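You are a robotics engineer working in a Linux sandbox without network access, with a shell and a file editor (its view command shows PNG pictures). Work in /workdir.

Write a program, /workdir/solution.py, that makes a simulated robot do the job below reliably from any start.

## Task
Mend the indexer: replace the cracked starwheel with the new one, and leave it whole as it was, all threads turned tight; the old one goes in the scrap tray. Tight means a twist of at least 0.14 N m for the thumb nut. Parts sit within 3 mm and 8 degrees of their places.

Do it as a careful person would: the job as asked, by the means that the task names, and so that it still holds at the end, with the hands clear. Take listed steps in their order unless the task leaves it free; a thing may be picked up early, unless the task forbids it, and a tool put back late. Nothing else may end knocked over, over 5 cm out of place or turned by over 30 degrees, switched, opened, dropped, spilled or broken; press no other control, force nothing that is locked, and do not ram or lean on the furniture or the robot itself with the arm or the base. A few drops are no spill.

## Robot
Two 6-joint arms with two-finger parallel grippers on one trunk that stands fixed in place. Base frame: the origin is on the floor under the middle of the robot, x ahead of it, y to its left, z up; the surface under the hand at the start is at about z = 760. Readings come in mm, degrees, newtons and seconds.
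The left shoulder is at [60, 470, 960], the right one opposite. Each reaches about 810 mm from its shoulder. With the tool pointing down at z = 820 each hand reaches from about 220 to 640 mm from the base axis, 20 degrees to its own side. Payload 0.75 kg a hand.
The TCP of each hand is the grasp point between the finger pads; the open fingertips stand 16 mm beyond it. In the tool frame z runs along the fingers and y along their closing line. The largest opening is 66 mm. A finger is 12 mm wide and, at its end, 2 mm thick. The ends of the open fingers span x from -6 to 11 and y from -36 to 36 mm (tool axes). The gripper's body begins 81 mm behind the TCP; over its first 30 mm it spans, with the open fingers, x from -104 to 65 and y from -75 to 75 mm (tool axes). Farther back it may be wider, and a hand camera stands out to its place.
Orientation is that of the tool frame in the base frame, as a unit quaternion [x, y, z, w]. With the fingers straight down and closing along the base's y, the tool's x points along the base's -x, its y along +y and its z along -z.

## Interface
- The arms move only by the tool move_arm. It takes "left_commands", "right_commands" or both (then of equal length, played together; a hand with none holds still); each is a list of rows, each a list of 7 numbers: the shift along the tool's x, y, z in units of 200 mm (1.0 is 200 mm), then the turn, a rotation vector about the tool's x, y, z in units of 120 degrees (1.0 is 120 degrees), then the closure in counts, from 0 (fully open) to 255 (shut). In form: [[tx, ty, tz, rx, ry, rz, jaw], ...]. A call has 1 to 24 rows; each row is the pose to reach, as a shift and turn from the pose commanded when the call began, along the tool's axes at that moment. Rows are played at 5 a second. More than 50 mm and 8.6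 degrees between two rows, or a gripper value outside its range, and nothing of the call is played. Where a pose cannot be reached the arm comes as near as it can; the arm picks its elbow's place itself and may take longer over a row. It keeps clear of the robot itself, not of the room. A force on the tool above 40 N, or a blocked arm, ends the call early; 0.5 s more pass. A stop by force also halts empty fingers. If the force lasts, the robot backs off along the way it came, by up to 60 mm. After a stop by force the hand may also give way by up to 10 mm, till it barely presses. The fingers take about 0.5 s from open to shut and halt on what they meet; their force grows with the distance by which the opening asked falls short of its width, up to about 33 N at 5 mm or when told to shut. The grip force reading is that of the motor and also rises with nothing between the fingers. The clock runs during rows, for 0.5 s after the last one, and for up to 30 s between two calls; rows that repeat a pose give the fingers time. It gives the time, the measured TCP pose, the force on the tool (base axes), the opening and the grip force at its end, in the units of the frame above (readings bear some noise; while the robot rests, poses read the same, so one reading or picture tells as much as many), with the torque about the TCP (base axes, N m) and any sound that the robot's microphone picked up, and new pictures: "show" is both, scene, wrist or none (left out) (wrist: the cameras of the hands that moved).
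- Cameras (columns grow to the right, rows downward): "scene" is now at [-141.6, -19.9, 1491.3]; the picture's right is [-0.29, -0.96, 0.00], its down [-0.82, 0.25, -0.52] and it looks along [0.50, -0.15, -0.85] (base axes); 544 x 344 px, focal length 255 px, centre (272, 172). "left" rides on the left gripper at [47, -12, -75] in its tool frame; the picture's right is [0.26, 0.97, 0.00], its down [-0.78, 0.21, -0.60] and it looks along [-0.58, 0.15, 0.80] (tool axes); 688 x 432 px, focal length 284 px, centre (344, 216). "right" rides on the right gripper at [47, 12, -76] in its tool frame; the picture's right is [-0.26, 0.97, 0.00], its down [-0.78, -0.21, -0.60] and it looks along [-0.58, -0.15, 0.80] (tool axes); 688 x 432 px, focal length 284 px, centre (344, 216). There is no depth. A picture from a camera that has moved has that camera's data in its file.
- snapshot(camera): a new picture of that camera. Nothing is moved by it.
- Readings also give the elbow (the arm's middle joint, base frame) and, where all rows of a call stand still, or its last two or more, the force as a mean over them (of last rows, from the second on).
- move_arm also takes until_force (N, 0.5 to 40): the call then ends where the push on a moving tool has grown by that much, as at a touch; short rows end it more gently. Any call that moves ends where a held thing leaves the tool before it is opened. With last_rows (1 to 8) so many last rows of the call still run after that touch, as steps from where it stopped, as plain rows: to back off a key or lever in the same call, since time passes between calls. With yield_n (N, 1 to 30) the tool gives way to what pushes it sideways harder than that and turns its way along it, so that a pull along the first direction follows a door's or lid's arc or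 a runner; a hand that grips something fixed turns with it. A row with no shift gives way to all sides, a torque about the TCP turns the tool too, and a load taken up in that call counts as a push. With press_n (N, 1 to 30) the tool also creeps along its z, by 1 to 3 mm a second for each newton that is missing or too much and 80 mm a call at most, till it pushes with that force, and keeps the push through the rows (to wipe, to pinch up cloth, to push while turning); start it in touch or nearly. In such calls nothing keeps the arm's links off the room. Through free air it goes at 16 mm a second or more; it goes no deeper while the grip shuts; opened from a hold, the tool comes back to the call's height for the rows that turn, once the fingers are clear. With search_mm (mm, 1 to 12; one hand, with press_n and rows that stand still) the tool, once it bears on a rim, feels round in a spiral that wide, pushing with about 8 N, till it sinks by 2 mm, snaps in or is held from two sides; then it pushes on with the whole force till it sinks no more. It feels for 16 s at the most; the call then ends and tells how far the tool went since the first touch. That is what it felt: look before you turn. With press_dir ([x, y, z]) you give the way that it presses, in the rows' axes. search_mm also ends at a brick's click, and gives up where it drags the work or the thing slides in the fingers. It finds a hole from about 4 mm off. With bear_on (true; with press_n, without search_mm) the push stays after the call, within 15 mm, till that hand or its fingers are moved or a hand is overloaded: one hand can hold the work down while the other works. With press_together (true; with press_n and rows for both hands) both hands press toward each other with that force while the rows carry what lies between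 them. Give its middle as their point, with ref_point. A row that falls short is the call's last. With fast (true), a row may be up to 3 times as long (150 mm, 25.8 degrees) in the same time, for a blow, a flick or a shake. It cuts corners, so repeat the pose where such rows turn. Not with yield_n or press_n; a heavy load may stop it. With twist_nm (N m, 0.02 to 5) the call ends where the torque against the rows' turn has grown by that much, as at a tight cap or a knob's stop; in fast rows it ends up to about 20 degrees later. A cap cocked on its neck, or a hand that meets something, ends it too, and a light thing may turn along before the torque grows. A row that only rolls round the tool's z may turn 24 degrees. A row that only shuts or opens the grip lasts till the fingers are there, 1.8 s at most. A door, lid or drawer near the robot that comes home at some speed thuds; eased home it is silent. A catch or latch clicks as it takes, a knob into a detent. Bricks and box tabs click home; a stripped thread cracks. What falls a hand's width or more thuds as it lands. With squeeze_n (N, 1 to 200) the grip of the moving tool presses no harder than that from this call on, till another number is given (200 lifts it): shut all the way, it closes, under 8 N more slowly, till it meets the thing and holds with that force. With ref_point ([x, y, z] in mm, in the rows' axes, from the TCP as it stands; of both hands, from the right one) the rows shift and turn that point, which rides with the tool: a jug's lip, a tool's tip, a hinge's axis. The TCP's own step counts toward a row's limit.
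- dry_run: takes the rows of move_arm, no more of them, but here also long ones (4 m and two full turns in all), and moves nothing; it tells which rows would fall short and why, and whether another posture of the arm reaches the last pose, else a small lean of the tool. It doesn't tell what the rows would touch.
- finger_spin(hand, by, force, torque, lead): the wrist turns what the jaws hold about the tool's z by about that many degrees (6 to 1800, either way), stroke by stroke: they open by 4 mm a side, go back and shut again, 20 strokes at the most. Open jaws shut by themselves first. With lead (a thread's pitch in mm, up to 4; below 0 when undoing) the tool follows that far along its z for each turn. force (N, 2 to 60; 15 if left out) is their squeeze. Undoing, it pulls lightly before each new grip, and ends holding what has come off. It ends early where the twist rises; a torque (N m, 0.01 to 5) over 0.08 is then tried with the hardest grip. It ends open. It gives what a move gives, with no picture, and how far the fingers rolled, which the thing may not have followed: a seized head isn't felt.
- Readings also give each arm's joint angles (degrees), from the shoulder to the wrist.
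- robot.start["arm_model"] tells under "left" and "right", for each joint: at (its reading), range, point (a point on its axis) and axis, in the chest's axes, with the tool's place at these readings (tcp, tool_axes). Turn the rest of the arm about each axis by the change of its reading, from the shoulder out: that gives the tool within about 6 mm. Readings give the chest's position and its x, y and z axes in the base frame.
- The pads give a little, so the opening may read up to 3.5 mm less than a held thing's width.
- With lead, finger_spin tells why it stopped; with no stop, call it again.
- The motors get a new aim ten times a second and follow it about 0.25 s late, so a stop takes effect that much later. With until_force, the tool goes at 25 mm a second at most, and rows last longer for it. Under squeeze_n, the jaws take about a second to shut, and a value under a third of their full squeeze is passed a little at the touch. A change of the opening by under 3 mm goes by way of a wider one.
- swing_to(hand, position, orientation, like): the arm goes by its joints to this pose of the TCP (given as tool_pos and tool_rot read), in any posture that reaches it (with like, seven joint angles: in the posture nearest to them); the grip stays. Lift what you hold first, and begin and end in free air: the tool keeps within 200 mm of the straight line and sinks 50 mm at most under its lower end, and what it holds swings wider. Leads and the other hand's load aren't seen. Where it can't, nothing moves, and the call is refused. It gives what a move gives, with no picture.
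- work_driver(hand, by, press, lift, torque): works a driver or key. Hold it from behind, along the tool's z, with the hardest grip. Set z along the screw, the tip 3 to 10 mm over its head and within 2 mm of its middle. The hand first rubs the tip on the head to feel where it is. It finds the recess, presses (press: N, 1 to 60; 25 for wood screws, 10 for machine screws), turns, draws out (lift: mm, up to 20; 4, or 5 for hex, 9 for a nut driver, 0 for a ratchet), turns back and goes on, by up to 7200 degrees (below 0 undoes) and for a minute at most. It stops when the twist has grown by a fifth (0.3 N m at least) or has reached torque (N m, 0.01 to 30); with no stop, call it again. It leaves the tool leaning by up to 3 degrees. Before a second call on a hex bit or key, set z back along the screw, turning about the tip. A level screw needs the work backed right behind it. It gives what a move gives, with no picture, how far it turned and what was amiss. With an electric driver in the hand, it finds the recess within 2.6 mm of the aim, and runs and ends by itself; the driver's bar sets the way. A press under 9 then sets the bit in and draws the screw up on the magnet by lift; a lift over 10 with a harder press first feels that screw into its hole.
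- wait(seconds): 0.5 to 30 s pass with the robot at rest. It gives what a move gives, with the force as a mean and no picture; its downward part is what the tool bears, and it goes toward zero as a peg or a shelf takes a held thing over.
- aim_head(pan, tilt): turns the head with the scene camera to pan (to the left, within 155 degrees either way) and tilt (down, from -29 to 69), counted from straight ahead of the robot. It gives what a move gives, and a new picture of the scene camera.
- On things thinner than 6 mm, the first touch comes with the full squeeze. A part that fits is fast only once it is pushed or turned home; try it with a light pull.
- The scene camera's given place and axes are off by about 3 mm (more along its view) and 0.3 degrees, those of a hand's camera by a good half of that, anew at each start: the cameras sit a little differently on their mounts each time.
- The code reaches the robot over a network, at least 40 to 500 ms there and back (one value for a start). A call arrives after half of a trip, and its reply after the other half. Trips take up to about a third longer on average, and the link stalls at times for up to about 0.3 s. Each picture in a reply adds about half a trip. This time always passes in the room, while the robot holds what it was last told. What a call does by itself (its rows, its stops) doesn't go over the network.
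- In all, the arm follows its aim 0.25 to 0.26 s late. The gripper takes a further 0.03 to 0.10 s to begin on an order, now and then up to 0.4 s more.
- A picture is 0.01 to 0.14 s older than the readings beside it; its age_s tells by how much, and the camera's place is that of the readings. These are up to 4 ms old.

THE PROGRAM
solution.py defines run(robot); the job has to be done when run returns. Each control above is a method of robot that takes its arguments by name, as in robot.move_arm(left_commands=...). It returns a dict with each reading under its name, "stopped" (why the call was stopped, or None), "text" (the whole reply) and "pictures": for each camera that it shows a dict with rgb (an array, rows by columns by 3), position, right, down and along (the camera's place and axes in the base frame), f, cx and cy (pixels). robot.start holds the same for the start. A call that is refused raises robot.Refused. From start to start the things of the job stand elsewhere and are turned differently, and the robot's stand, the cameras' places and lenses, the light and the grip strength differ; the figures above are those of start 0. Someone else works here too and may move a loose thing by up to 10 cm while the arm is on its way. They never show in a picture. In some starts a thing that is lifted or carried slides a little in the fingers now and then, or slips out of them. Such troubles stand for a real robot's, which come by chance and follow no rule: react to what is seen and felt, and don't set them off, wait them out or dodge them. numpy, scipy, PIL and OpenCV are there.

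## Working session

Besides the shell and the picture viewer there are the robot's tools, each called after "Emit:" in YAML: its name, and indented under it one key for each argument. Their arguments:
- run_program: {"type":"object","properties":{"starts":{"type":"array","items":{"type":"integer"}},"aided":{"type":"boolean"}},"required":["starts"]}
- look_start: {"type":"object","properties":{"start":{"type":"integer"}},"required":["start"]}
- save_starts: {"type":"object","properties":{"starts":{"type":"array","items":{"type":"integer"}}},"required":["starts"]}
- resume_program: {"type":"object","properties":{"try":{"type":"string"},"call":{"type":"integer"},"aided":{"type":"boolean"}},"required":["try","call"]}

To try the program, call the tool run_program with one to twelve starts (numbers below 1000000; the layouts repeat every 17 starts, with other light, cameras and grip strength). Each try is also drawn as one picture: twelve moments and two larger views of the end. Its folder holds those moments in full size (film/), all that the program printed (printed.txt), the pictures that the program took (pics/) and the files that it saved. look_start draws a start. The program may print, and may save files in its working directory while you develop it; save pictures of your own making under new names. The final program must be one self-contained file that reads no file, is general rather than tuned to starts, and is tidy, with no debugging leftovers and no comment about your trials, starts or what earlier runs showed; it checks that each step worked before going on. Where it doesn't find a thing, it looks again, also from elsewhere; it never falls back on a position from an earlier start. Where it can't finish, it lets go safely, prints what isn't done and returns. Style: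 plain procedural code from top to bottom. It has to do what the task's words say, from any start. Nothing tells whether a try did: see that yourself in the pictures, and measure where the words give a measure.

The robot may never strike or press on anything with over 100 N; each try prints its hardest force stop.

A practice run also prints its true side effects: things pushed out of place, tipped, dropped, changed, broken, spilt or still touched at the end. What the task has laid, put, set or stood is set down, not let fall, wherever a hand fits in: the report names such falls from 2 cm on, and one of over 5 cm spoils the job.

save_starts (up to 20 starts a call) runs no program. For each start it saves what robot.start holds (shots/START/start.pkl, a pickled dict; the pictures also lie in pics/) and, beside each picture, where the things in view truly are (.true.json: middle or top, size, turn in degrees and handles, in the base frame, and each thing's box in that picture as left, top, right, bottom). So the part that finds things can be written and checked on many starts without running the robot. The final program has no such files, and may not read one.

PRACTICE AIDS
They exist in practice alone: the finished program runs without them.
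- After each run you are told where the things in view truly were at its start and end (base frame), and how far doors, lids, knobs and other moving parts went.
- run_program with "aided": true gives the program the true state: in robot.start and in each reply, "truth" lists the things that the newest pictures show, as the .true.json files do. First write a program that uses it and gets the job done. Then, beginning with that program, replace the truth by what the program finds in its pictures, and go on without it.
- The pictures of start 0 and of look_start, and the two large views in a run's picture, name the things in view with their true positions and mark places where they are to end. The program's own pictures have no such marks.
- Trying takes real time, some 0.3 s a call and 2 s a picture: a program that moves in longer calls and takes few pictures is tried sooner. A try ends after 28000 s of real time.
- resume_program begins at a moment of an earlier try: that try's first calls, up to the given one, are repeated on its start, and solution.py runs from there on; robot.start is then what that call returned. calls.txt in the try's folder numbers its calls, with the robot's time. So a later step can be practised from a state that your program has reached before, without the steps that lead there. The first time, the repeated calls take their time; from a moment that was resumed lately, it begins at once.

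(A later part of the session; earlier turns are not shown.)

```bash
cd /workdir && cat src/p3.py
```

```text
# ---------------------------------------------------------------- arms

HANDS = ('left', 'right')
JOINTS = [0, 1, 3, 4, 5, 6]
STICTION = np.array([.22, .78, .25, .06, .05, .2])      # how far each joint's aim runs ahead before it moves
WRIST = 200                                             # from the TCP up to the wrist's centre
REACH = 594                                             # from a shoulder, with the fingers down
ROW_UNITS = np.array([200, 200, 200, 120, 120, 120])


def call(rig, control, **arguments):
    reply = getattr(rig['robot'], control)(**arguments)
    rig['now'] = {**rig['now'], **reply}
    return reply


def hand_pose(rig, hand):
    now = rig['now']
    return pose(now[hand + '_tool_pos'], Rotation.from_quat(now[hand + '_tool_rot']).as_matrix()) @ FLIP


def opening(rig, hand):
    return rig['now'][hand + '_grip_width']


def forward(arm, angles):
    """The hand's pose at these joint angles, and how it moves with each of them."""
    T, axes = arm['chest'], []
    for joint, angle in zip(JOINTS, angles):
        axis, point = (np.array(arm['model'][key][joint]) for key in ('axis', 'point'))
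        axis /= norm(axis)
        axes.append((T[:3, :3] @ axis, apply(T, point)))
        R = Rotation.from_rotvec(axis * (angle - arm['model']['at'][joint]), degrees=True).as_matrix()
        T = T @ pose(point - R @ point, R)
    T = T @ pose(arm['model']['tcp'], Rotation.from_matrix(np.transpose(arm['model']['tool_axes'])).as_matrix()) @ FLIP
    return T, np.array([[*np.radians(np.cross(axis, T[:3, 3] - point)), *axis] for axis, point in axes]).T


def joint_step(jacobian, wanted, weights, costs):
    return np.linalg.lstsq(np.vstack([jacobian * np.c_[weights], np.diag(costs)]), np.r_[wanted * weights, np.zeros(6)],
                           rcond=None)[0]


def joint_angles(rig, hand):
    """The rounded joint readings, refined by the reading of the hand's pose."""
    angles = np.array(rig['now'][hand + '_joint angles'])[JOINTS]
    T, jacobian = forward(rig[hand], angles)
    return angles + joint_step(jacobian, difference(T, hand_pose(rig, hand)), np.repeat([7, 17], 3), np.full(6, 25))


def solve(arm, goal, angles):
    for _ in range(40):
        T, jacobian = forward(arm, angles)
        wanted = difference(T, goal)
        if np.abs(wanted).max() < .01:
            break
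        step = joint_step(jacobian, wanted, np.ones(6), np.full(6, .01))
        angles = angles + step / max(1, np.abs(step).max() / 5)
        angles[2] = max(angles[2], 6)
    return angles


def play(rig, hand, aims, **options):
    """Sends the arm through these joint aims."""
    arm = rig[hand]
    for first in range(0, len(aims), 24):
        start = forward(arm, arm['aim'])[0] @ FLIP
        batch = aims[first:first + 24]
        rows = [[*(offset(start, forward(arm, aim)[0] @ FLIP) / ROW_UNITS).tolist(), arm['jaw']] for aim in batch]
        stopped = call(rig, 'move_arm', **{hand + '_commands': rows}, **options)['stopped']
        arm['aim'] = batch[-1]
        if stopped:
            arm['aim'] = joint_angles(rig, hand)
            return False
    return True


def blocked(rig, hand, goal):
    """Whether something holds the hand up, above its goal."""
    return hand_pose(rig, hand)[2, 3] > goal[2, 3] + 1.5 and rig['now'][hand + '_contact_force'][2] > 5.5


def move(rig, hand, goal, step=25, touching=False):
    """Moves in a straight line, leading each joint by its stiction. Gives what is still missing."""
    arm, angles = rig[hand], joint_angles(rig, hand)
    start, way = forward(arm, angles)[0], offset(hand_pose(rig, hand), goal)
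    lead = np.clip(arm['aim'] - angles, -STICTION, STICTION)
    count = int(max(norm(way[:3]) / step, norm(way[3:]) / 6.5)) + 1
    aims = []
    for k in range(1, count + 1):
        before, angles = angles, solve(arm, start @ nudge(way * k / count), angles)
        lead = lead + (STICTION * np.sign(angles - before) - lead) * np.minimum(np.abs(angles - before) / .08, 1)
        aims.append(angles + lead)
    if play(rig, hand, aims + aims[-1:]) and not touching and not blocked(rig, hand, goal):
        arm['aim'] = joint_angles(rig, hand) + lead
    return difference(hand_pose(rig, hand), goal)


def trim(rig, hand, goal):
    """Takes out a small error, mostly with the wrist, whose joints hardly stick."""
    arm, angles = rig[hand], joint_angles(rig, hand)
    step = joint_step(forward(arm, angles)[1], difference(hand_pose(rig, hand), goal), np.array([1, 1, .6, 1, 1, 1.5]),
                      [4, 5, 1.5, 1.5, 1.5, .5])
    lead = np.clip(arm['aim'] - angles, -STICTION, STICTION)
    lead += (STICTION * np.sign(step) - lead) * np.minimum(np.abs(step) / .15, 1)
    if play(rig, hand, [angles + .8 * step + lead]):
        angles = joint_angles(rig, hand)
        arm['aim'] = angles + np.clip(arm['aim'] - angles, -STICTION, STICTION)
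    return difference(hand_pose(rig, hand), goal)


def settle(rig, hand, goal, tolerance=1., step=25):
    """Moves through free air and corrects until the hand is within the tolerance, or nearly. False if it is not."""
    for attempt in range(9):
        miss = difference(hand_pose(rig, hand), goal)
        error = max(norm(miss[:2]), abs(miss[2]) - .6, norm(miss[3:]) - .3)
        if error < tolerance + .1 * attempt or attempt and blocked(rig, hand, goal):
            break
        if error > 3:
            move(rig, hand, goal, step)
        else:
            trim(rig, hand, goal)
    return error < tolerance + 2


def set_jaws(rig, hand, width, **options):
    rig[hand]['jaw'] = round(255 * (1 - width / 66))
    play(rig, hand, [rig[hand]['aim']] * 3, **options)


def roll(rig, hand, angle, rate=20, sink=0., **options):
    """Turns the hand about its fingers, counter-clockwise from above. Gives how far it went."""
    before = hand_pose(rig, hand)
    count = int(np.ceil(abs(angle) / rate))
    rows = [[0, 0, sink * k / count / 200, 0, 0, -angle * k / count / 120, rig[hand]['jaw']] for k in range(1, count + 1)]
    angles = joint_angles(rig, hand)
    call(rig, 'move_arm', **{hand + '_commands': rows}, **options)
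    rig[hand]['aim'] = rig[hand]['aim'] + (joint_angles(rig, hand) - angles) * [0, 0, 0, 0, 0, 1]
    return offset(before, hand_pose(rig, hand))[5]


def look(rig, hand):
    tool = hand_pose(rig, hand) @ FLIP
    view = make_view(call(rig, 'snapshot', camera=hand)['pictures'][hand], tool @ rig[hand]['mount'])
    mask_fingers(view, tool, opening(rig, hand))
    return view


def set_up(robot):
    start = robot.start
    rig = dict(robot=robot, now=start, on_post=['old wheel', 'collar', 'thumb nut'], places={})
    chest = pose(start['chest position'], np.transpose(start['chest axes']))
    for hand in HANDS:
        model = start['arm_model'][hand]
        rig[hand] = dict(model=model, chest=chest, shoulder=chest @ shift(*model['point'][1]), jaw=0, holds=None,
                         mount=camera_mount(start['pictures'][hand], hand_pose(rig, hand) @ FLIP, opening(rig, hand)))
        rig[hand]['aim'] = joint_angles(rig, hand)
    return rig


def distance(rig, hand, T):
    return apart(rig[hand]['shoulder'], T)


def nearest_hand(rig, T):
    return min(HANDS, key=lambda hand: distance(rig, hand, T))


def within_reach(rig, hand, H):
    """The pose, drawn in toward the shoulder as far as the arm needs."""
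    out = H[:3, 3] - rig[hand]['shoulder'][:3, 3]
    limit = np.sqrt((REACH + 6) ** 2 - (out[2] + WRIST) ** 2)
    return shift(*out[:2] * min(0, limit / norm(out[:2]) - 1)) @ H


def fly(rig, hand, goal):
    """Moves the empty hand to a pose up high, clear of all that is on the table."""
    H = hand_pose(rig, hand)
    if H[2, 3] < TABLE_Z + 100 and apart(H, goal) > 15:
        move(rig, hand, within_reach(rig, hand, shift(z=TABLE_Z + 112 - H[2, 3]) @ H), 15)
    move(rig, hand, within_reach(rig, hand, goal))


def withdraw(rig, hand):
    x, y = rig[hand]['shoulder'][:2, 3]
    rest = shift(x + 170, .72 * y, TABLE_Z + 220)
    if norm(offset(hand_pose(rig, hand), rest)) > 30:
        fly(rig, hand, rest)
```

```bash
cd /workdir && cat src/p4.py
```

```text
# ---------------------------------------------------------------- finding things
# rig['site'] and rig['places'] are rough poses in the base frame; rig[hand]['site'] is the indexer as a hand sees it.

def as_seen(rig, hand, T):
    """A rough pose as this hand sees it: shifted and leaning as the indexer is."""
    seen, site = rig[hand]['site'], rig['site']
    return pose(T[:3, 3] + seen[:3, 3] - site[:3, 3], seen[:3, :3] @ site[:3, :3].T @ T[:3, :3])


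def remember(rig, hand, name, T):
    x, y = T[:2, 3] - rig[hand]['site'][:2, 3] + rig['site'][:2, 3]
    rig['places'][name] = shift(x, y, TABLE_Z) @ turn(yaw(T) - yaw(rig[hand]['site']) + yaw(rig['site']))


def facing(T, angle, period=0):
    """Of the poses in which a thing looks the same, the one turned nearest to this angle."""
    return T @ turn(period * round((angle - yaw(T)) / period) if period else angle - yaw(T))


def turns(name):
    return range(0, THINGS[name]['period'] or 1, 6)


def overviews(rig):
    """Pictures of the table from the head, turned differently each time."""
    for hand in HANDS:
        withdraw(rig, hand)
    for pan, tilt in ((0, 52), (-22, 56), (22, 56)):
        picture = call(rig, 'aim_head', pan=pan, tilt=tilt)['pictures']['scene']
        yield make_view(picture, camera_pose(picture))


def survey_indexer(rig):
    """Finds the indexer by its red driver. Gives the picture that showed it."""
    for view in overviews(rig):
        found = [match(view, assembly(rig['on_post']), [T @ turn(a) @ shift(y=56) for a in (-8, 0, 8)], 4,
                       [10, 10, 1, .3, .3, 5]) for T in blobs(view, 'red', 28, 38)[:5]]
        T, quality = max(found, key=lambda f: f[1], default=(None, 0))
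        note('survey indexer', quality, T)
        if quality > .72:
            rig['site'] = shift(*T[:2, 3], TABLE_Z) @ turn(yaw(T))
            return view
    raise RuntimeError('the indexer is nowhere to be seen')


def plate_gap(rig, T):
    """How far a place is from the indexer's plate; below zero on it."""
    x, y = offset(rig['site'], T)[:2]
    return max(PLATE[0] - x, x - PLATE[1], PLATE[2] - y, y - PLATE[3])


def may_be(rig, name, T):
    """Whether a loose thing can lie there: in reach, off the leaflet, and not where another thing is."""
    x, y = offset(rig['site'], T)[:2]
    if distance(rig, nearest_hand(rig, T), T) > REACH + 20 or x < -215 or x > -15 and y > 85:
        return False
    if name == 'scrap tray':
        return plate_gap(rig, T) > 30
    places = {**rig['places'], **dict.fromkeys(rig['on_post'], rig['site'])}
    return all(apart(T, U) > .7 * (THINGS[name]['radius'] + THINGS[other]['radius']) for other, U in places.items()
               if other != name and THINGS[other]['colour'] == THINGS[name]['colour'])


def candidates(rig, view, name):
    """Patches of a thing's colour and size where it may be, near where it was if that is known."""
    thing, last = THINGS[name], rig['places'].get(name)
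    return [T for T in blobs(view, thing['colour'], thing['radius'], thing['height'] / 2)
            if may_be(rig, name, T) and (last is None or apart(T, last) < 220)]


def survey(rig, name, views):
    """Finds a loose thing roughly, from the head."""
    for view in views:
        for T in candidates(rig, view, name)[:1]:
            guesses = [T @ turn(a) for a in turns(name)]
            T = match(view, THINGS[name]['model'], guesses, 4, [5, 5, 1, .3, .3, 5])[0]
            rig['places'][name] = shift(*T[:2, 3], TABLE_Z) @ turn(yaw(T))
            note('survey', name, T, truth(rig, name))
            return True
    return False


def held(rig, hand):
    arm = rig[hand]
    return [(THINGS[arm['holds']]['model'], hand_pose(rig, hand) @ arm['hold'])] if arm['holds'] else []


def sight_indexer(rig, hand):
    """Measures the indexer for this hand, looking from several sides if need be."""
    for x, y in ((-45, 0), (-90, -40), (-30, 20)):
        fly(rig, hand, rig['site'] @ shift(x, y, 150))
        guesses = [shift(z=z) @ rig['site'] @ turn(a) for a in (-4, 0, 4) for z in (-12, 0, 12)]
        T, quality = match(look(rig, hand), assembly(rig['on_post']), guesses, 44, [20, 20, 20, 6, 6, 6])
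        note('indexer', hand, quality, T)
        if quality > .62:
            rig[hand]['site'] = T
            return
    raise RuntimeError(f'the {hand} hand cannot make out the indexer')


def sight(rig, hand, name):
    """The pose of a loose thing in one picture of the hand's camera, or None."""
    thing, view = THINGS[name], look(rig, hand)
    spread = [10, 10, 12, 4, 4, 6] if 'wheel' in name else [10, 10, 4, .7, .7, 6 if thing['period'] else .01]
    for spot in candidates(rig, view, name)[:3] + [rig['places'][name]]:
        heights = (0, 18.6, 38.8) if plate_gap(rig, spot) < 8 else (0,)
        guesses = [as_seen(rig, hand, spot) @ shift(z=z) @ turn(a) for z in heights for a in turns(name)]
        T, quality = match(view, thing['model'], guesses, 20 + int(thing['radius'] / 2), spread, held(rig, hand))
        note('sight', name, quality, T, truth(rig, name))
        if quality > .66 and may_be(rig, name, T):
            remember(rig, hand, name, T)
            return T
    return None


def locate(rig, hand, name):
    """Looks for a loose part where it was last seen, then round about, then from the head."""
    for x, y in ((-25, 0), (-70, 60), (-70, -60)):
        fly(rig, hand, facing(as_seen(rig, hand, shift(x, y, 135) @ rig['places'][name]), 0))
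        T = sight(rig, hand, name)
        if T is not None:
            return T
    survey(rig, name, overviews(rig))
    return None


def track(rig, hand):
    """Measures the held part and the indexer anew, from close up."""
    arm, view = rig[hand], look(rig, hand)
    if arm['holds']:
        thing, H = THINGS[arm['holds']], hand_pose(rig, hand)
        spread = [3, 1, 3, 1, 4, 4 if thing['period'] else .01]
        T, quality = fit(view, thing['model'], H @ arm['hold'], spread)
        if quality < .7:
            guesses = [H @ arm['hold'] @ nudge([0, 0, z, 0, pitch, 0]) @ turn((a + 45) % 90 - 45)
                       for z in (0, -4) for pitch in (-8, 0, 8) for a in turns(arm['holds'])]
            U, better = match(view, thing['model'], guesses, 12, spread)
            T, quality = (U, better) if better > quality + .08 else (T, quality)
        note('held', quality, inv(H) @ T)
        if quality > .4:
            arm['hold'] = inv(H) @ T
    T, quality = fit(view, assembly(rig['on_post']), arm['site'], [4, 4, 4, 1.5, 1.5, 1.5], held(rig, hand))
    note('site', quality, inv(arm['site']) @ T)
    if quality > .5:
        arm['site'] = T
    return view


def sight_on_post(rig, hand, name):
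    """The pose of a part that sits on the post, above the others, or None."""
    thing, arm = THINGS[name], rig[hand]
    if not arm['holds'] and norm(offset(arm['site'] @ shift(z=100), hand_pose(rig, hand))[:3]) > 25:
        fly(rig, hand, arm['site'] @ shift(-10, 0, 112))
    view = track(rig, hand)
    below = [(assembly([other for other in rig['on_post'] if other != name]), arm['site'])]
    heights = [thing['seat']] + [z for z in (38.8, 63.5, 70) if z > thing['seat'] + 3]
    guesses = [arm['site'] @ shift(z=z) @ turn(a) for z in heights for a in turns(name)]
    T, quality = match(view, thing['model'], guesses, 0, [.5, .5, 3, .5, .5, 4 if thing['period'] else .01], below)
    note('on post', name, quality, inv(arm['site']) @ T, truth(rig, name))
    return facing(T, yaw(arm['site']), thing['period']) if quality > .5 else None


# ---------------------------------------------------------------- handling parts

def holding(rig, hand):
    arm = rig[hand]
    if arm['holds'] and abs(opening(rig, hand) - THINGS[arm['holds']]['width']) > 3:
        arm['holds'] = None
    return arm['holds'] is not None


def part_pose(rig, hand):
    return hand_pose(rig, hand) @ rig[hand]['hold']


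def let_go(rig, hand):
    set_jaws(rig, hand, max(opening(rig, hand), 24) + 15)
    rig[hand]['holds'] = None
    move(rig, hand, within_reach(rig, hand, hand_pose(rig, hand) @ shift(z=35)), 8)


def grasp(rig, hand, name, T):
    """Lowers the open fingers round a part and shuts them. Backs off unless they have it."""
    if settle(rig, hand, T @ shift(z=THINGS[name]['grip']), 1, 5):
        set_jaws(rig, hand, 0)
        hold = inv(hand_pose(rig, hand)) @ T
        hold[1, 3] = 0
        rig[hand].update(holds=name, hold=hold)
        note('grasp', name, opening(rig, hand), hold)
    if not holding(rig, hand):
        let_go(rig, hand)
    return holding(rig, hand)


def room(rig, name, T):
    """How far a place on the table is from the other things."""
    gaps = [np.abs(offset(U, T)[:2]).max() - 62.5 if other == 'scrap tray' else apart(T, U) - THINGS[other]['radius']
            for other, U in rig['places'].items() if other != name]
    return min(abs(gap) for gap in gaps + [plate_gap(rig, T)])


def grip_turn(rig, name, T):
    """The part's pose, turned to where the fingers have room."""
    if THINGS[name]['period']:
        return facing(T, -30, THINGS[name]['period'])
    centre, span = facing(rig['places'][name], 0), THINGS[name]['radius'] + 11
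    return facing(T, max((0, -30, -60, -90, 25), key=lambda a: min(
        12, *(room(rig, name, centre @ turn(a) @ shift(y=y)) for y in (-span, span)))))


def pick(rig, hand, name, T):
    """Closes in on a loose part, making sure that it is still there, and takes it."""
    thing, T = THINGS[name], grip_turn(rig, name, T)
    set_jaws(rig, hand, thing['width'] + 18)
    for height, tolerance in ((50, 5), (17, 2)):
        settle(rig, hand, within_reach(rig, hand, T @ shift(z=thing['grip'] + height)), tolerance, 15)
        spread = [5, 5, 5, 2, 2, 3] if thing['period'] else [5, 5, 2, .5, .5, .01]
        T, quality = match(look(rig, hand), thing['model'], [T], 12, spread)
        note('closer', name, quality, T)
        if quality < .5:
            return False
    return grasp(rig, hand, name, T)


def carry(rig, hand, T, height):
    """Takes the held part to this height over T, no higher on the way than it has to be."""
    arm, start = rig[hand], part_pose(rig, hand)
    way = apply(inv(arm['site']), np.linspace(start[:3, 3], T[:3, 3], 40))
    by_post = (np.hypot(way[:, 0], way[:, 1] + 30) < THINGS[arm['holds']]['radius'] + 75).any()
    level = max(height, STUD_TOP + 14 if by_post else 42)
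    lift = max(0, arm['site'][2, 3] + level - start[2, 3])
    for goal, step in ((start @ shift(z=lift), 6), (T @ shift(z=level), 20), (T @ shift(z=height), 12)):
        if norm(offset(part_pose(rig, hand), goal)) > 5:
            move(rig, hand, goal @ inv(arm['hold']), step)
        remember(rig, hand, arm['holds'], part_pose(rig, hand))
        if not holding(rig, hand):
            return False
    return True


def set_down(rig, hand, T):
    """Lowers the held part onto T until the surface bears it, and lets go."""
    name = rig[hand]['holds']
    if not carry(rig, hand, T, 14):
        return False
    for depth in range(0, 30, 4):
        goal = T @ shift(z=-depth) @ inv(rig[hand]['hold'])
        move(rig, hand, goal, 3, touching=True)
        if blocked(rig, hand, goal) or not holding(rig, hand):
            break
    remember(rig, hand, name, part_pose(rig, hand))
    let_go(rig, hand)
    note('put', name, depth, rig['places'][name], truth(rig, name))
    return True


def free_spot(rig, name, hands):
    """A clear place in front of the indexer that these hands reach; for one hand, well to its side."""
    radius = THINGS[name]['radius']
    wish = np.mean([rig[hand]['shoulder'][1, 3] for hand in hands]) / 4

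    def cost(T):
        too_far = max(distance(rig, hand, T) for hand in hands) - REACH + 15
        too_near = radius + 28 - min(room(rig, name, T @ shift(x=x)) for x in (0, -12))
        return 50 * max(0, too_far) + 20 * max(0, too_near) + abs(T[1, 3] - wish) + .2 * apart(rig['site'], T)

    return min((rig['site'] @ shift(x, y) for x in np.arange(radius - 180, -85 - radius, 5) for y in range(-250, 251, 5)),
               key=cost)
```

```bash
cd /workdir && cat src/x_common.py src/x_lib.py src/x3.py; cat src/x4.py
```

```text
import pickle, os, sys
np.set_printoptions(precision=1,suppress=True,linewidth=200)
TN={'thumb nut':'thumb nut','collar':'thrust collar','old wheel':'cracked starwheel','new wheel':'new starwheel'}
def truth(rig,name):
    for t in rig['now'].get('truth',[]):
        if t['name']==TN.get(name,name) and 'size' in t and 'centre' in t: return (t['centre'][0],t['centre'][1],t['foot_top_z'][0]-760,t['yaw'],t['tilt'])
class Logged:
    def __init__(s,robot,n=0): s.robot=robot; s.log=[]; s.start=robot.start; s.Refused=robot.Refused; s.n=n
    def __getattr__(s,name):
        if name.startswith('__'): raise AttributeError(name)
        def f(**kw):
            r=getattr(s.robot,name)(**kw); s.log.append((name,kw,r)); s.n+=1
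            if r.get('stopped'): print('      STOP',s.n,r['stopped'])
            if r.get('sound'): print('      SOUND',s.n,r['sound'])
            return r
        return f
def checkpoint(rig,tag):
    n=rig['robot'].n
    pickle.dump({k:v for k,v in rig.items() if k!='robot'},open(f'ck{n}.pkl','wb')); print('CHECKPOINT',tag,n,rig['now']['time'])
def restore(robot,run,n):
    rig=pickle.load(open(f'/workdir/runs/{run}/ck{n}.pkl','rb')); rig['robot']=robot; robot.n=n
    return rig
VERBOSE=True
def traced(f):
    def g(rig,hand,*a,**k):
        e=f(rig,hand,*a,**k)
        if VERBOSE: print('     ',rig['robot'].n,f.__name__,hand[0],hand_pose(rig,hand)[:3,3],e,rig['now'][hand+'_contact_force'],opening(rig,hand))
        return e
    return g
move=traced(move); trim=traced(trim)
def run(robot):
    L=Logged(robot)
    try: main(L)
    finally: pickle.dump((robot.start,L.log),open('log.pkl','wb'))
def note(*a):
    def f(x):
        if isinstance(x,np.ndarray) and x.shape==(4,4): return str(offset(np.eye(4),x))
        if isinstance(x,(float,np.floating)): return '%.2f'%x
        return str(x)
    print(' ',*map(f,a))
def level(rig,hand): return offset(rig[hand]['site'],part_pose(rig,hand))
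def wiggle(rig,hand,radius,twist):
    arm=rig[hand]; aim=arm['aim']; jac=forward(arm,aim)[1]
    aims=[]
    for k in range(1,24):
        a=k*np.pi/4; r=radius*min(1,k/14,(24-k)/2)
        aims.append(aim+np.r_[0,0,0,np.linalg.solve(jac[:2,3:5],[r*np.cos(a),r*np.sin(a)]),twist*np.sin(k*np.pi/6)*min(1,k/12)])
    play(rig,hand,aims+[aim])
def down(rig,hand,height,step=2.5):
    site=rig[hand]['site']
    move(rig,hand,shift(*site[:3,2]*(height-level(rig,hand)[2]))@hand_pose(rig,hand),step,touching=True)
def show(rig,hand,tag): note(tag,level(rig,hand),rig['now'][hand+'_contact_force'],rig['now'][hand+'_wrist_torque'],truth(rig,rig[hand]['holds']))
def pass_ledge(rig,h,ledge,twist=0,radius=3.5):
    for k in range(4):
        down(rig,h,ledge-5.5); show(rig,h,f'down {ledge}')
        if level(rig,h)[2]<ledge-2.5: return True
        wiggle(rig,h,radius,twist); show(rig,h,'wiggled')
        if level(rig,h)[2]<ledge-2.5: return True
    return False
def aim_post(rig,h,err=np.eye(4)):
    arm=rig[h]
    for k in range(3):
        settle(rig,h,arm['site']@shift(z=STUD_TOP+6)@err@inv(arm['hold']),.8,6); track(rig,h); show(rig,h,'AIM')
        if norm(level(rig,h)[:2])<1.2: break
def main(robot):
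    global VERBOSE
    rig=restore(robot,'012_start0',286); VERBOSE=False; h='left'; arm=rig[h]
    for k in HANDS: rig[k]['shoulder']=shift(*rig[k]['shoulder'])
    rig['site']=shift(410,12,760); rig['places']={'thumb nut':shift(307,79,760),'collar':shift(305,33,760),'old wheel':shift(331,175,760),'scrap tray':shift(321,171,760)}
    for name in('collar','thumb nut'):
        assert pick(rig,h,name,locate(rig,h,name))
        carry(rig,h,arm['site'],STUD_TOP+12); track(rig,h); aim_post(rig,h)
        if name=='thumb nut': checkpoint(rig,'nut over')
        pass_ledge(rig,h,75.5)
        if name=='collar':
            pass_ledge(rig,h,63.5); down(rig,h,47); show(rig,h,'seat')
            let_go(rig,h); sight_on_post(rig,h,name); rig['on_post'].append(name); del rig['places'][name]
    down(rig,h,66); show(rig,h,'on stud')
    note(roll(rig,h,-100,10)); show(rig,h,'rolled')
    for k in range(1,24):
        set_jaws(rig,h,38); roll(rig,h,120)
        settle(rig,h,arm['site']@shift(z=max(64,69.7-k/3)+20)@turn(20),1.,5)
        set_jaws(rig,h,0)
        if k<3: move(rig,h,hand_pose(rig,h)@shift(z=-3),touching=True)
        if k==14: checkpoint(rig,'near tight')
        a=roll(rig,h,-120,20 if k<14 else 5,twist_nm=.3); note(k,a,rig['now'][h+'_wrist_torque'],truth(rig,'thumb nut'))
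        if a>-110: break
    checkpoint(rig,'stopped')
def main(robot):
    global VERBOSE
    rig=restore(robot,'013_start0',450); VERBOSE=False; h='left'; arm=rig[h]
    def tell(tag):
        r=call(rig,'wait',seconds=.5); note(tag,yaw(hand_pose(rig,h)),hand_pose(rig,h)[:3,3],r[h+'_wrist_torque'],r[h+'_contact_force'],opening(rig,h),truth(rig,'thumb nut'),r['text'].split('time')[0])
    tell('after stop')
    for k in range(8):
        roll(rig,h,-1); tell('step 1')
    for k in range(8):
        roll(rig,h,-4,2); tell('step 4')
```

```bash
cd /workdir && ls . src dev runs && cat src/build.sh; cat src/p1.py src/p2.py
```

```text
.:
dev
pics
runs
shots
solution.py
src
start0

dev:
an1.py
an2.py
an3.py
an4.py
an5.py
an6.py
ba0.py
build_exp.sh
calfing.py
calgeo.py
col.py
ctl.py
e1.py
e2.py
e3.py
fing.py
fits0.pkl
kin.py
mont.py
ov.py
plot.py
t1.py
t2.py
t3.py
trk.py
zoom.py

runs:
002_start0
003_start0
004_start0
004_start15
004_start5
004_start6
005_start0
006_start0
007_start0
008_start0
009_start0
011_start0
012_start0
013_start0
014_start0

src:
build.sh
p1.py
p2.py
p3.py
p4.py
x1.py
x2.py
x3.py
x4.py
x_common.py
x_lib.py
#!/bin/bash
cd /workdir/src; cat p1.py p2.py p3.py p4.py x_common.py x_lib.py "$@" > ../solution.py; python3 -c "exec(open('../solution.py').read())"
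"""Replaces the cracked starwheel of a Geneva indexer.

Lengths are in mm and angles in degrees. Poses are upright 4 x 4 matrices: a part's pose lies in the middle of its
underside, the indexer's on the table under its post, a hand's at the TCP. The arms' readings are off by some
millimetres, but steadily so nearby. Each thing is therefore measured from close up, by the hand that works on it.
"""
import cv2
import numpy as np
from numpy.linalg import inv, norm
from scipy.spatial.transform import Rotation


# ---------------------------------------------------------------- poses

def pose(position, rotation):
    T = np.eye(4)
    T[:3, :3], T[:3, 3] = rotation, position
    return T


def shift(x=0., y=0., z=0.):
    return pose([x, y, z], np.eye(3))


def nudge(v):
    """The pose of a shift and a rotation vector."""
    return pose(v[:3], Rotation.from_rotvec(v[3:], degrees=True).as_matrix())


def turn(angle):
    return nudge([0, 0, 0, 0, 0, angle])


def offset(A, B):
    """The shift and rotation vector from A to B, in A's axes."""
    D = inv(A) @ B
    return np.r_[D[:3, 3], Rotation.from_matrix(D[:3, :3]).as_rotvec(degrees=True)]


def difference(A, B):
    """The shift and rotation vector from A to B, in the base's axes."""
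    return (offset(A, B).reshape(2, 3) @ A[:3, :3].T).ravel()


def apply(T, points):
    return np.asarray(points) @ T[:3, :3].T + T[:3, 3]


def apart(A, B):
    return norm(A[:2, 3] - B[:2, 3])


def yaw(T):
    return np.degrees(np.arctan2(T[1, 0], T[0, 0]))


# ---------------------------------------------------------------- the things, as sets of upright prisms

def arc(x, y, radius, start=0, end=360):
    a = np.radians(np.linspace(start, end, int(abs(end - start) / 4) + 2))
    return np.c_[x + radius * np.cos(a), y + radius * np.sin(a)]


def rectangle(x0, x1, y0, y1):
    return np.array([[x0, y0], [x1, y0], [x1, y1], [x0, y1]], float)


def rounded_rectangle(x, y, radius):
    corners = rectangle(radius - x, x - radius, radius - y, y - radius)
    return np.vstack([arc(*corner, radius, 90 * k + 180, 90 * k + 270) for k, corner in enumerate(corners)])


def corner_angle(a, b, opposite):
    return np.degrees(np.arccos((a * a + b * b - opposite * opposite) / (2 * a * b)))


def prism(outline, bottom, top, gap=1.5, hollow=False):
    """A prism over a counter-clockwise outline, sampled every gap. Hollow ones (bores, labels) hide nothing."""
    ring = np.vstack([outline, outline[:1]])
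    ring = ring[np.r_[True, norm(np.diff(ring, axis=0), axis=1) > 1e-6]]
    steps = np.diff(ring, axis=0)
    tangents = steps / norm(steps, axis=1, keepdims=True)
    along = np.r_[0, np.cumsum(norm(steps, axis=1))]
    s = np.arange(gap / 2, along[-1], gap)
    k = np.searchsorted(along, s) - 1
    origin = outline.min(0) - 1
    inside = np.zeros(((outline.max(0) + 1 - origin) * 4).astype(int)[::-1] + 1, np.uint8)
    cv2.fillPoly(inside, [np.round((outline - origin) * 64).astype(np.int32)], 1, shift=4)
    return dict(corners=ring[:-1], sides=tangents, points=ring[k] + tangents[k] * (s - along[k])[:, None],
                tangents=tangents[k], bottom=bottom, top=top, hollow=hollow, origin=origin,
                inside=cv2.erode(inside, np.ones((5, 5), np.uint8)) > 0)


def star_outline(tip=39.6, slot=3.5, root=14.9, hollow=28.55, centres=56):
    span = corner_angle(centres, hollow, tip)
    mouth = np.sqrt(tip ** 2 - slot ** 2)
    notch = np.array([[mouth, -slot], [root, -slot], [root, slot], [mouth, slot]]) @ turn(45)[:2, :2].T
    quarter = np.vstack([arc(centres, 0, hollow, 180 + span, 180 - span), notch])
    return np.vstack([quarter @ turn(a)[:2, :2].T for a in (0, 90, 180, 270)])


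def driver_outline(radius=27.9, relief=40.3, centres=56):
    a, b = corner_angle(centres, radius, relief), corner_angle(centres, relief, radius)
    return np.vstack([arc(0, -centres, radius, a - 90, 270 - a), arc(0, -2 * centres, relief, 90 + b, 90 - b)])


TABLE_Z = 760
PLATE = (-67.9, 55.6, -126.7, 62.7)
STUD_TOP = 75.5
FRAME = [prism(rectangle(*PLATE), 0, 18.6, 2.5),
         prism(rectangle(-65.6, -54.4, -43.6, 45.3), 0, 18.8, 2.5, hollow=True),
         prism(driver_outline(), 29.4, 38.8),
         prism(arc(18.9, -56, 5.8), 38.8, 61.4),
         prism(arc(0, 0, 9.7), 18.6, 31),
         prism(arc(0, 0, 3.9), 31, 63.5),
         prism(arc(0, 0, 2.9), 63.5, STUD_TOP)]
WHEEL = [prism(star_outline(), 0, 7.8), prism(arc(0, 0, 11.8), 7.8, 20), prism(arc(0, 0, 4.2), 0, 20, hollow=True)]
COLLAR = [prism(arc(0, 0, 14.9), 0, 12), prism(arc(0, 0, 4.5), 0, 12, hollow=True)]
NUT = [prism(arc(0, 0, 12.0), 3.5, 14), prism(arc(0, 0, 3.2), 0, 14, hollow=True)]

TRAY = [prism(rounded_rectangle(57.5, 62.5, 7), 20.5, 22, 2.5)]

# period: the turn after which it looks the same (0 if round); seat: its height on the post;
# grip: the TCP's height over its underside; width: the opening when it is held
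THINGS = {
    'thumb nut': dict(model=NUT, colour='yellow', radius=12.5, height=14, period=0, seat=64, grip=20, width=23.5),
    'collar': dict(model=COLLAR, colour='blue', radius=15, height=12, period=0, seat=51, grip=19, width=29),
    'old wheel': dict(model=WHEEL, colour='yellow', radius=40, height=20, period=90, seat=31, grip=27, width=23),
    'new wheel': dict(model=WHEEL, colour='yellow', radius=40, height=20, period=90, seat=31, grip=27, width=23),
    'scrap tray': dict(model=TRAY, colour='red', radius=65, height=22, period=180),
}


def raised(model, height):
    return [dict(s, bottom=s['bottom'] + height, top=s['top'] + height) for s in model]


def assembly(names):
    """The indexer with these parts on its post."""
    return FRAME + [s for name in names for s in raised(THINGS[name]['model'], THINGS[name]['seat'])]


# ---------------------------------------------------------------- pictures

FLIP = pose([0, 0, 0], np.diag([-1., 1, -1]))       # between a hand's upright axes and its tool's axes
RAY_STEPS = np.array([1, 2, 3, 4.5, 6, 8, 10, 12, 15, 18, 21, 24, 28, 32, 36, 41, 46, 52, 58])

# One finger in the tool's axes, y counted from its pad: two convex hulls, and three edges that the camera sees.
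FINGER_HULLS = [
    np.array([[9, 0, 17.5], [9, 2, 17.5], [-2, 0, 17.5], [-2, 2, 17.5], [-19, 7, -58], [-19, 30, -58], [21, 5, -37],
              [15, 27, -40], [-19, 0, -30]]),
    np.array([[x, y, z] for y in (6, 32)
              for x, z in ((20, -37), (25, -41), (27, -47), (26, -53), (20, -58), (-19, -66), (-19, -58))])]
FINGER_EDGES = [([7.5, .1, 16.6], [1, 0, 16.4], 8), ([8.34, 4.51, 14], [14.23, 15.7, -14], 20),
                ([-2.57, .3, 14], [-18.23, 4.56, -30], 24)]


def camera_pose(picture):
    axes = np.array([picture['right'], picture['down'], picture['along']]).T
    return pose(picture['position'], Rotation.from_matrix(axes).as_matrix())


def make_view(picture, camera):
    red, green, blue = picture['rgb'].astype(np.float32).transpose(2, 0, 1)
    return dict(rgb=picture['rgb'], camera=camera, inverse=inv(camera), f=picture['f'],
                centre=np.array([picture['cx'], picture['cy']]) - .5, free=np.ones(red.shape, bool),
                features=np.dstack([(red + green + blue) / 3, red - green, (red + green) / 2 - blue]))


def project(view, points):
    q = apply(view['inverse'], points)
    return view['f'] * q[:, :2] / np.maximum(q[:, 2:], 1) + view['centre']


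def mask_fingers(view, tool, width):
    free = view['free'].astype(np.uint8)
    for side in (-1, 1):
        for hull in FINGER_HULLS:
            pixels = project(view, apply(tool, (hull + [0, width / 2, 0]) * [1, side, 1]))
            cv2.fillConvexPoly(free, cv2.convexHull(np.clip(pixels, -5000, 5000).astype(np.int32)), 0)
    view['free'] = cv2.erode(free, np.ones((7, 7), np.uint8)) > 0


def in_sight(view, pixels):
    i = np.round(pixels).astype(int)
    ok = (i >= 0).all(1) & (i < view['free'].shape[::-1]).all(1)
    ok[ok] = view['free'][i[ok, 1], i[ok, 0]]
    return ok


def hidden(model, points, eye):
    rays = (eye - points) / norm(eye - points, axis=1, keepdims=True)
    probes = points[:, None] + RAY_STEPS[:, None] * rays[:, None]
    hit = np.zeros(probes.shape[:2], bool)
    for s in model:
        if not s['hollow']:
            near = (probes[..., 2] > s['bottom'] + .1) & (probes[..., 2] < s['top'] - .1)
            i = ((probes[near][:, :2] - s['origin']) * 4 + .5).astype(int).clip(0, np.array(s['inside'].shape[::-1]) - 1)
            hit[near] |= s['inside'][i[:, 1], i[:, 0]]
    return hit.any(1)


def faces_eye(points, tangents, eye):
    return tangents[:, 1] * (eye[0] - points[:, 0]) > tangents[:, 0] * (eye[1] - points[:, 1])


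def prism_edges(s, eye):
    """Points and directions of a prism's rims and silhouette, as seen from above."""
    front = faces_eye(s['points'], s['tangents'], eye) & (not s['hollow'])
    level = np.pad(s['tangents'], ((0, 0), (0, 1)))
    points = [np.insert(s['points'], 2, s['top'], axis=1), np.insert(s['points'][front], 2, s['bottom'], axis=1)]
    directions = [level, level[front]]
    front = faces_eye(s['corners'], s['sides'], eye) & (not s['hollow'])
    heights = np.arange(s['bottom'] + 1, s['top'] - .5, 1.5)
    for corner in s['corners'][front != np.roll(front, 1)]:
        points.append(np.c_[np.tile(corner, (len(heights), 1)), heights])
        directions.append(np.tile([0., 0, 1], (len(heights), 1)))
    return np.vstack(points), np.vstack(directions)


def visible_edges(view, model, T, others=()):
    """The model's edges that neither it nor the others, given as (model, pose), hide."""
    eye = apply(inv(T), view['camera'][:3, 3])
    points, directions = map(np.vstack, zip(*[prism_edges(s, eye) for s in model]))
    for other, U in [(model, T), *others]:
        keep = ~hidden(other, apply(inv(U) @ T, points), apply(inv(U) @ T, eye))
        points, directions = points[keep], directions[keep]
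    return points, directions


def pixels_and_normals(view, T, points, directions):
    pixels = project(view, apply(T, points))
    along = project(view, apply(T, points + .1 * directions)) - pixels
    along /= norm(along, axis=1, keepdims=True) + 1e-9
    return pixels, along[:, ::-1] * [-1, 1]


def nearest_edges(view, pixels, normals, reach):
    """The distance along each normal to the likeliest edge in the picture, and its strength from 0 to 1."""
    d = np.arange(-reach - 1.5, reach + 1.51, .5)
    profile = 0
    for side in (-1.2, 0, 1.2):
        at = pixels[:, None] + d[:, None] * normals[:, None] + side * normals[:, None, ::-1] * [1, -1]
        profile += cv2.remap(view['features'], at.astype(np.float32), None, cv2.INTER_LINEAR,
                             borderMode=cv2.BORDER_REPLICATE) / 3
    slope = norm(profile[:, 4:] - profile[:, :-4], axis=2)
    mid, d = slope[:, 1:-1], d[3:-3]
    strength = np.where((mid >= slope[:, :-2]) & (mid > slope[:, 2:]), mid ** 2 / (mid ** 2 + 20 ** 2), 0)
    k = np.argmax(strength * mid ** .25 * np.exp(-(d / reach) ** 2), axis=1)
    i = np.arange(len(k))
    a, b, c = slope[i, k], slope[i, k + 1], slope[i, k + 2]
    return d[k] + np.clip(.25 * (a - c) / np.minimum(a - 2 * b + c, -1e-6), -.25, .25), strength[i, k]


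def fit_edges(view, T, points, directions, expected, spread, reach):
    """One round of pulling a pose onto the picture's edges. Gives it with the share of edges that agree."""
    pixels, normals = pixels_and_normals(view, T, points, directions)
    ok = in_sight(view, pixels)
    if ok.sum() < 25:
        return T, 0.
    points, pixels, normals = points[ok], pixels[ok], normals[ok]
    miss, strength = nearest_edges(view, pixels, normals, reach)
    jacobian = np.stack([((project(view, apply(T @ nudge(.01 * e), points)) - pixels) * normals).sum(1) * 100
                         for e in np.eye(6)], 1)
    stiffness = np.diag(1 / np.square(spread))
    pull = stiffness @ offset(T, expected)
    step = np.zeros(6)
    for _ in range(6):
        weighted = jacobian.T * .3 * strength / (1 + (4 * (miss - jacobian @ step) / reach) ** 2) ** 2
        step = np.linalg.solve(weighted @ jacobian + stiffness, weighted @ miss + pull)
    return T @ nudge(step), np.mean((np.abs(miss - jacobian @ step) < 1) & (strength > .25))


def fit(view, model, T, spread, others=()):
    """The model's pose in the picture, within about spread of T, and the quality of the match from 0 to 1."""
    expected, quality = T, 0.
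    for reach in (8, 6, 5, 4, 3, 2, 2):
        T, quality = fit_edges(view, T, *visible_edges(view, model, T, others), expected, spread, reach)
    return T, quality


def edge_maps(view):
    """For each of eight directions, how near each pixel is to an edge that faces that way."""
    if 'maps' not in view:
        smooth = cv2.GaussianBlur(view['features'], (0, 0), 1)
        gx, gy = cv2.Sobel(smooth, -1, 1, 0) / 4, cv2.Sobel(smooth, -1, 0, 1) / 4
        xx, yy, xy = (gx * gx).sum(2), (gy * gy).sum(2), (gx * gy).sum(2)
        maps = []
        for a in np.arange(8) * np.pi / 4:
            m = np.clip(((xx - yy) * np.cos(a) + 2 * xy * np.sin(a)) / (xx + yy + 25 ** 2), 0, 1) ** 2
            m = cv2.GaussianBlur(cv2.dilate(m.astype(np.float32), np.ones((3, 3))), (0, 0), 1.3)
            maps.append(np.pad(np.where(view['free'], m, .2), 1, constant_values=.2))
        view['maps'] = np.array(maps)
    return view['maps']


def match(view, model, guesses, reach, spread, others=()):
    """Slides each guessed pose over the picture by up to reach pixels, then fits the best three."""
    maps = edge_maps(view)
    grid = np.arange(-reach, reach + 1, 2)
    found = []
    for T in guesses:
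        points, directions = visible_edges(view, model, T, others)
        if len(points) < 25:
            continue
        few = slice(None, None, len(points) // 300 + 1)
        pixels, normals = pixels_and_normals(view, T, points[few], directions[few])
        k = np.round(np.arctan2(normals[:, 1], normals[:, 0]) * 8 / np.pi).astype(int) % 8
        i = np.round(pixels).astype(int) + 1
        u, v = np.clip(i[:, :1] + grid, 0, maps.shape[2] - 1), np.clip(i[:, 1:] + grid, 0, maps.shape[1] - 1)
        score = maps[k[:, None, None], v[:, :, None], u[:, None, :]].mean(0)
        row, column = np.unravel_index(score.argmax(), score.shape)
        scale = apply(view['inverse'] @ T, points.mean(0))[2] / view['f']
        found.append((score.max(), shift(*view['camera'][:3, :2] @ grid[[column, row]] * scale) @ T))
    found.sort(key=lambda f: -f[0])
    return max((fit(view, model, T, spread, others) for _, T in found[:3]), key=lambda f: f[1], default=(guesses[0], 0.))


def blobs(view, colour, radius, height):
    """Upright poses on the table under patches of this colour and about this radius, the clearest first."""
    red, green, blue = view['rgb'].astype(np.float32).transpose(2, 0, 1)
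    excess = dict(red=red - np.maximum(green, blue), yellow=np.minimum(red, green) - blue,
                  blue=blue - np.maximum(red, green))[colour]
    tint = np.clip(excess / (view['rgb'].max(2) + np.float32(30)), 0, .4) * view['free']
    x, y = np.mgrid[140:660:2., -520:520:2.]
    pixels = project(view, np.c_[x.ravel(), y.ravel(), np.full(x.size, TABLE_Z + height)])
    plan = cv2.remap(tint, pixels.reshape(*x.shape, 2).clip(-9, 9999).astype(np.float32), None, cv2.INTER_LINEAR)
    score = cv2.GaussianBlur(plan, (0, 0), radius / 4) - cv2.GaussianBlur(plan, (0, 0), radius / 2)
    peaks = np.argwhere((score == cv2.dilate(score, np.ones((int(radius), int(radius))))) & (score > .02))
    return [shift(x[i, j], y[i, j], TABLE_Z) for i, j in sorted(peaks, key=lambda p: -score[p[0], p[1]])]


def camera_mount(picture, tool, width):
    """Where a hand's camera really sits on its tool, from the fingers in its picture."""
    view = make_view(picture, camera_pose(picture))
    points, directions = [], []
    for a, b, count in FINGER_EDGES:
        for side in (-1, 1):
            line = (np.linspace(a, b, count) + [0, width / 2, 0]) * [1, side, 1]
            points.append(line)
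            directions.append(np.gradient(line, axis=0))
    T = tool
    for reach in (14, 12, 10, 8, 6, 4, 3, 2, 2):
        T, _ = fit_edges(view, T, np.vstack(points), np.vstack(directions), tool, [3, 3, 3, .02, .02, .02], reach)
    return inv(T) @ view['camera']
```

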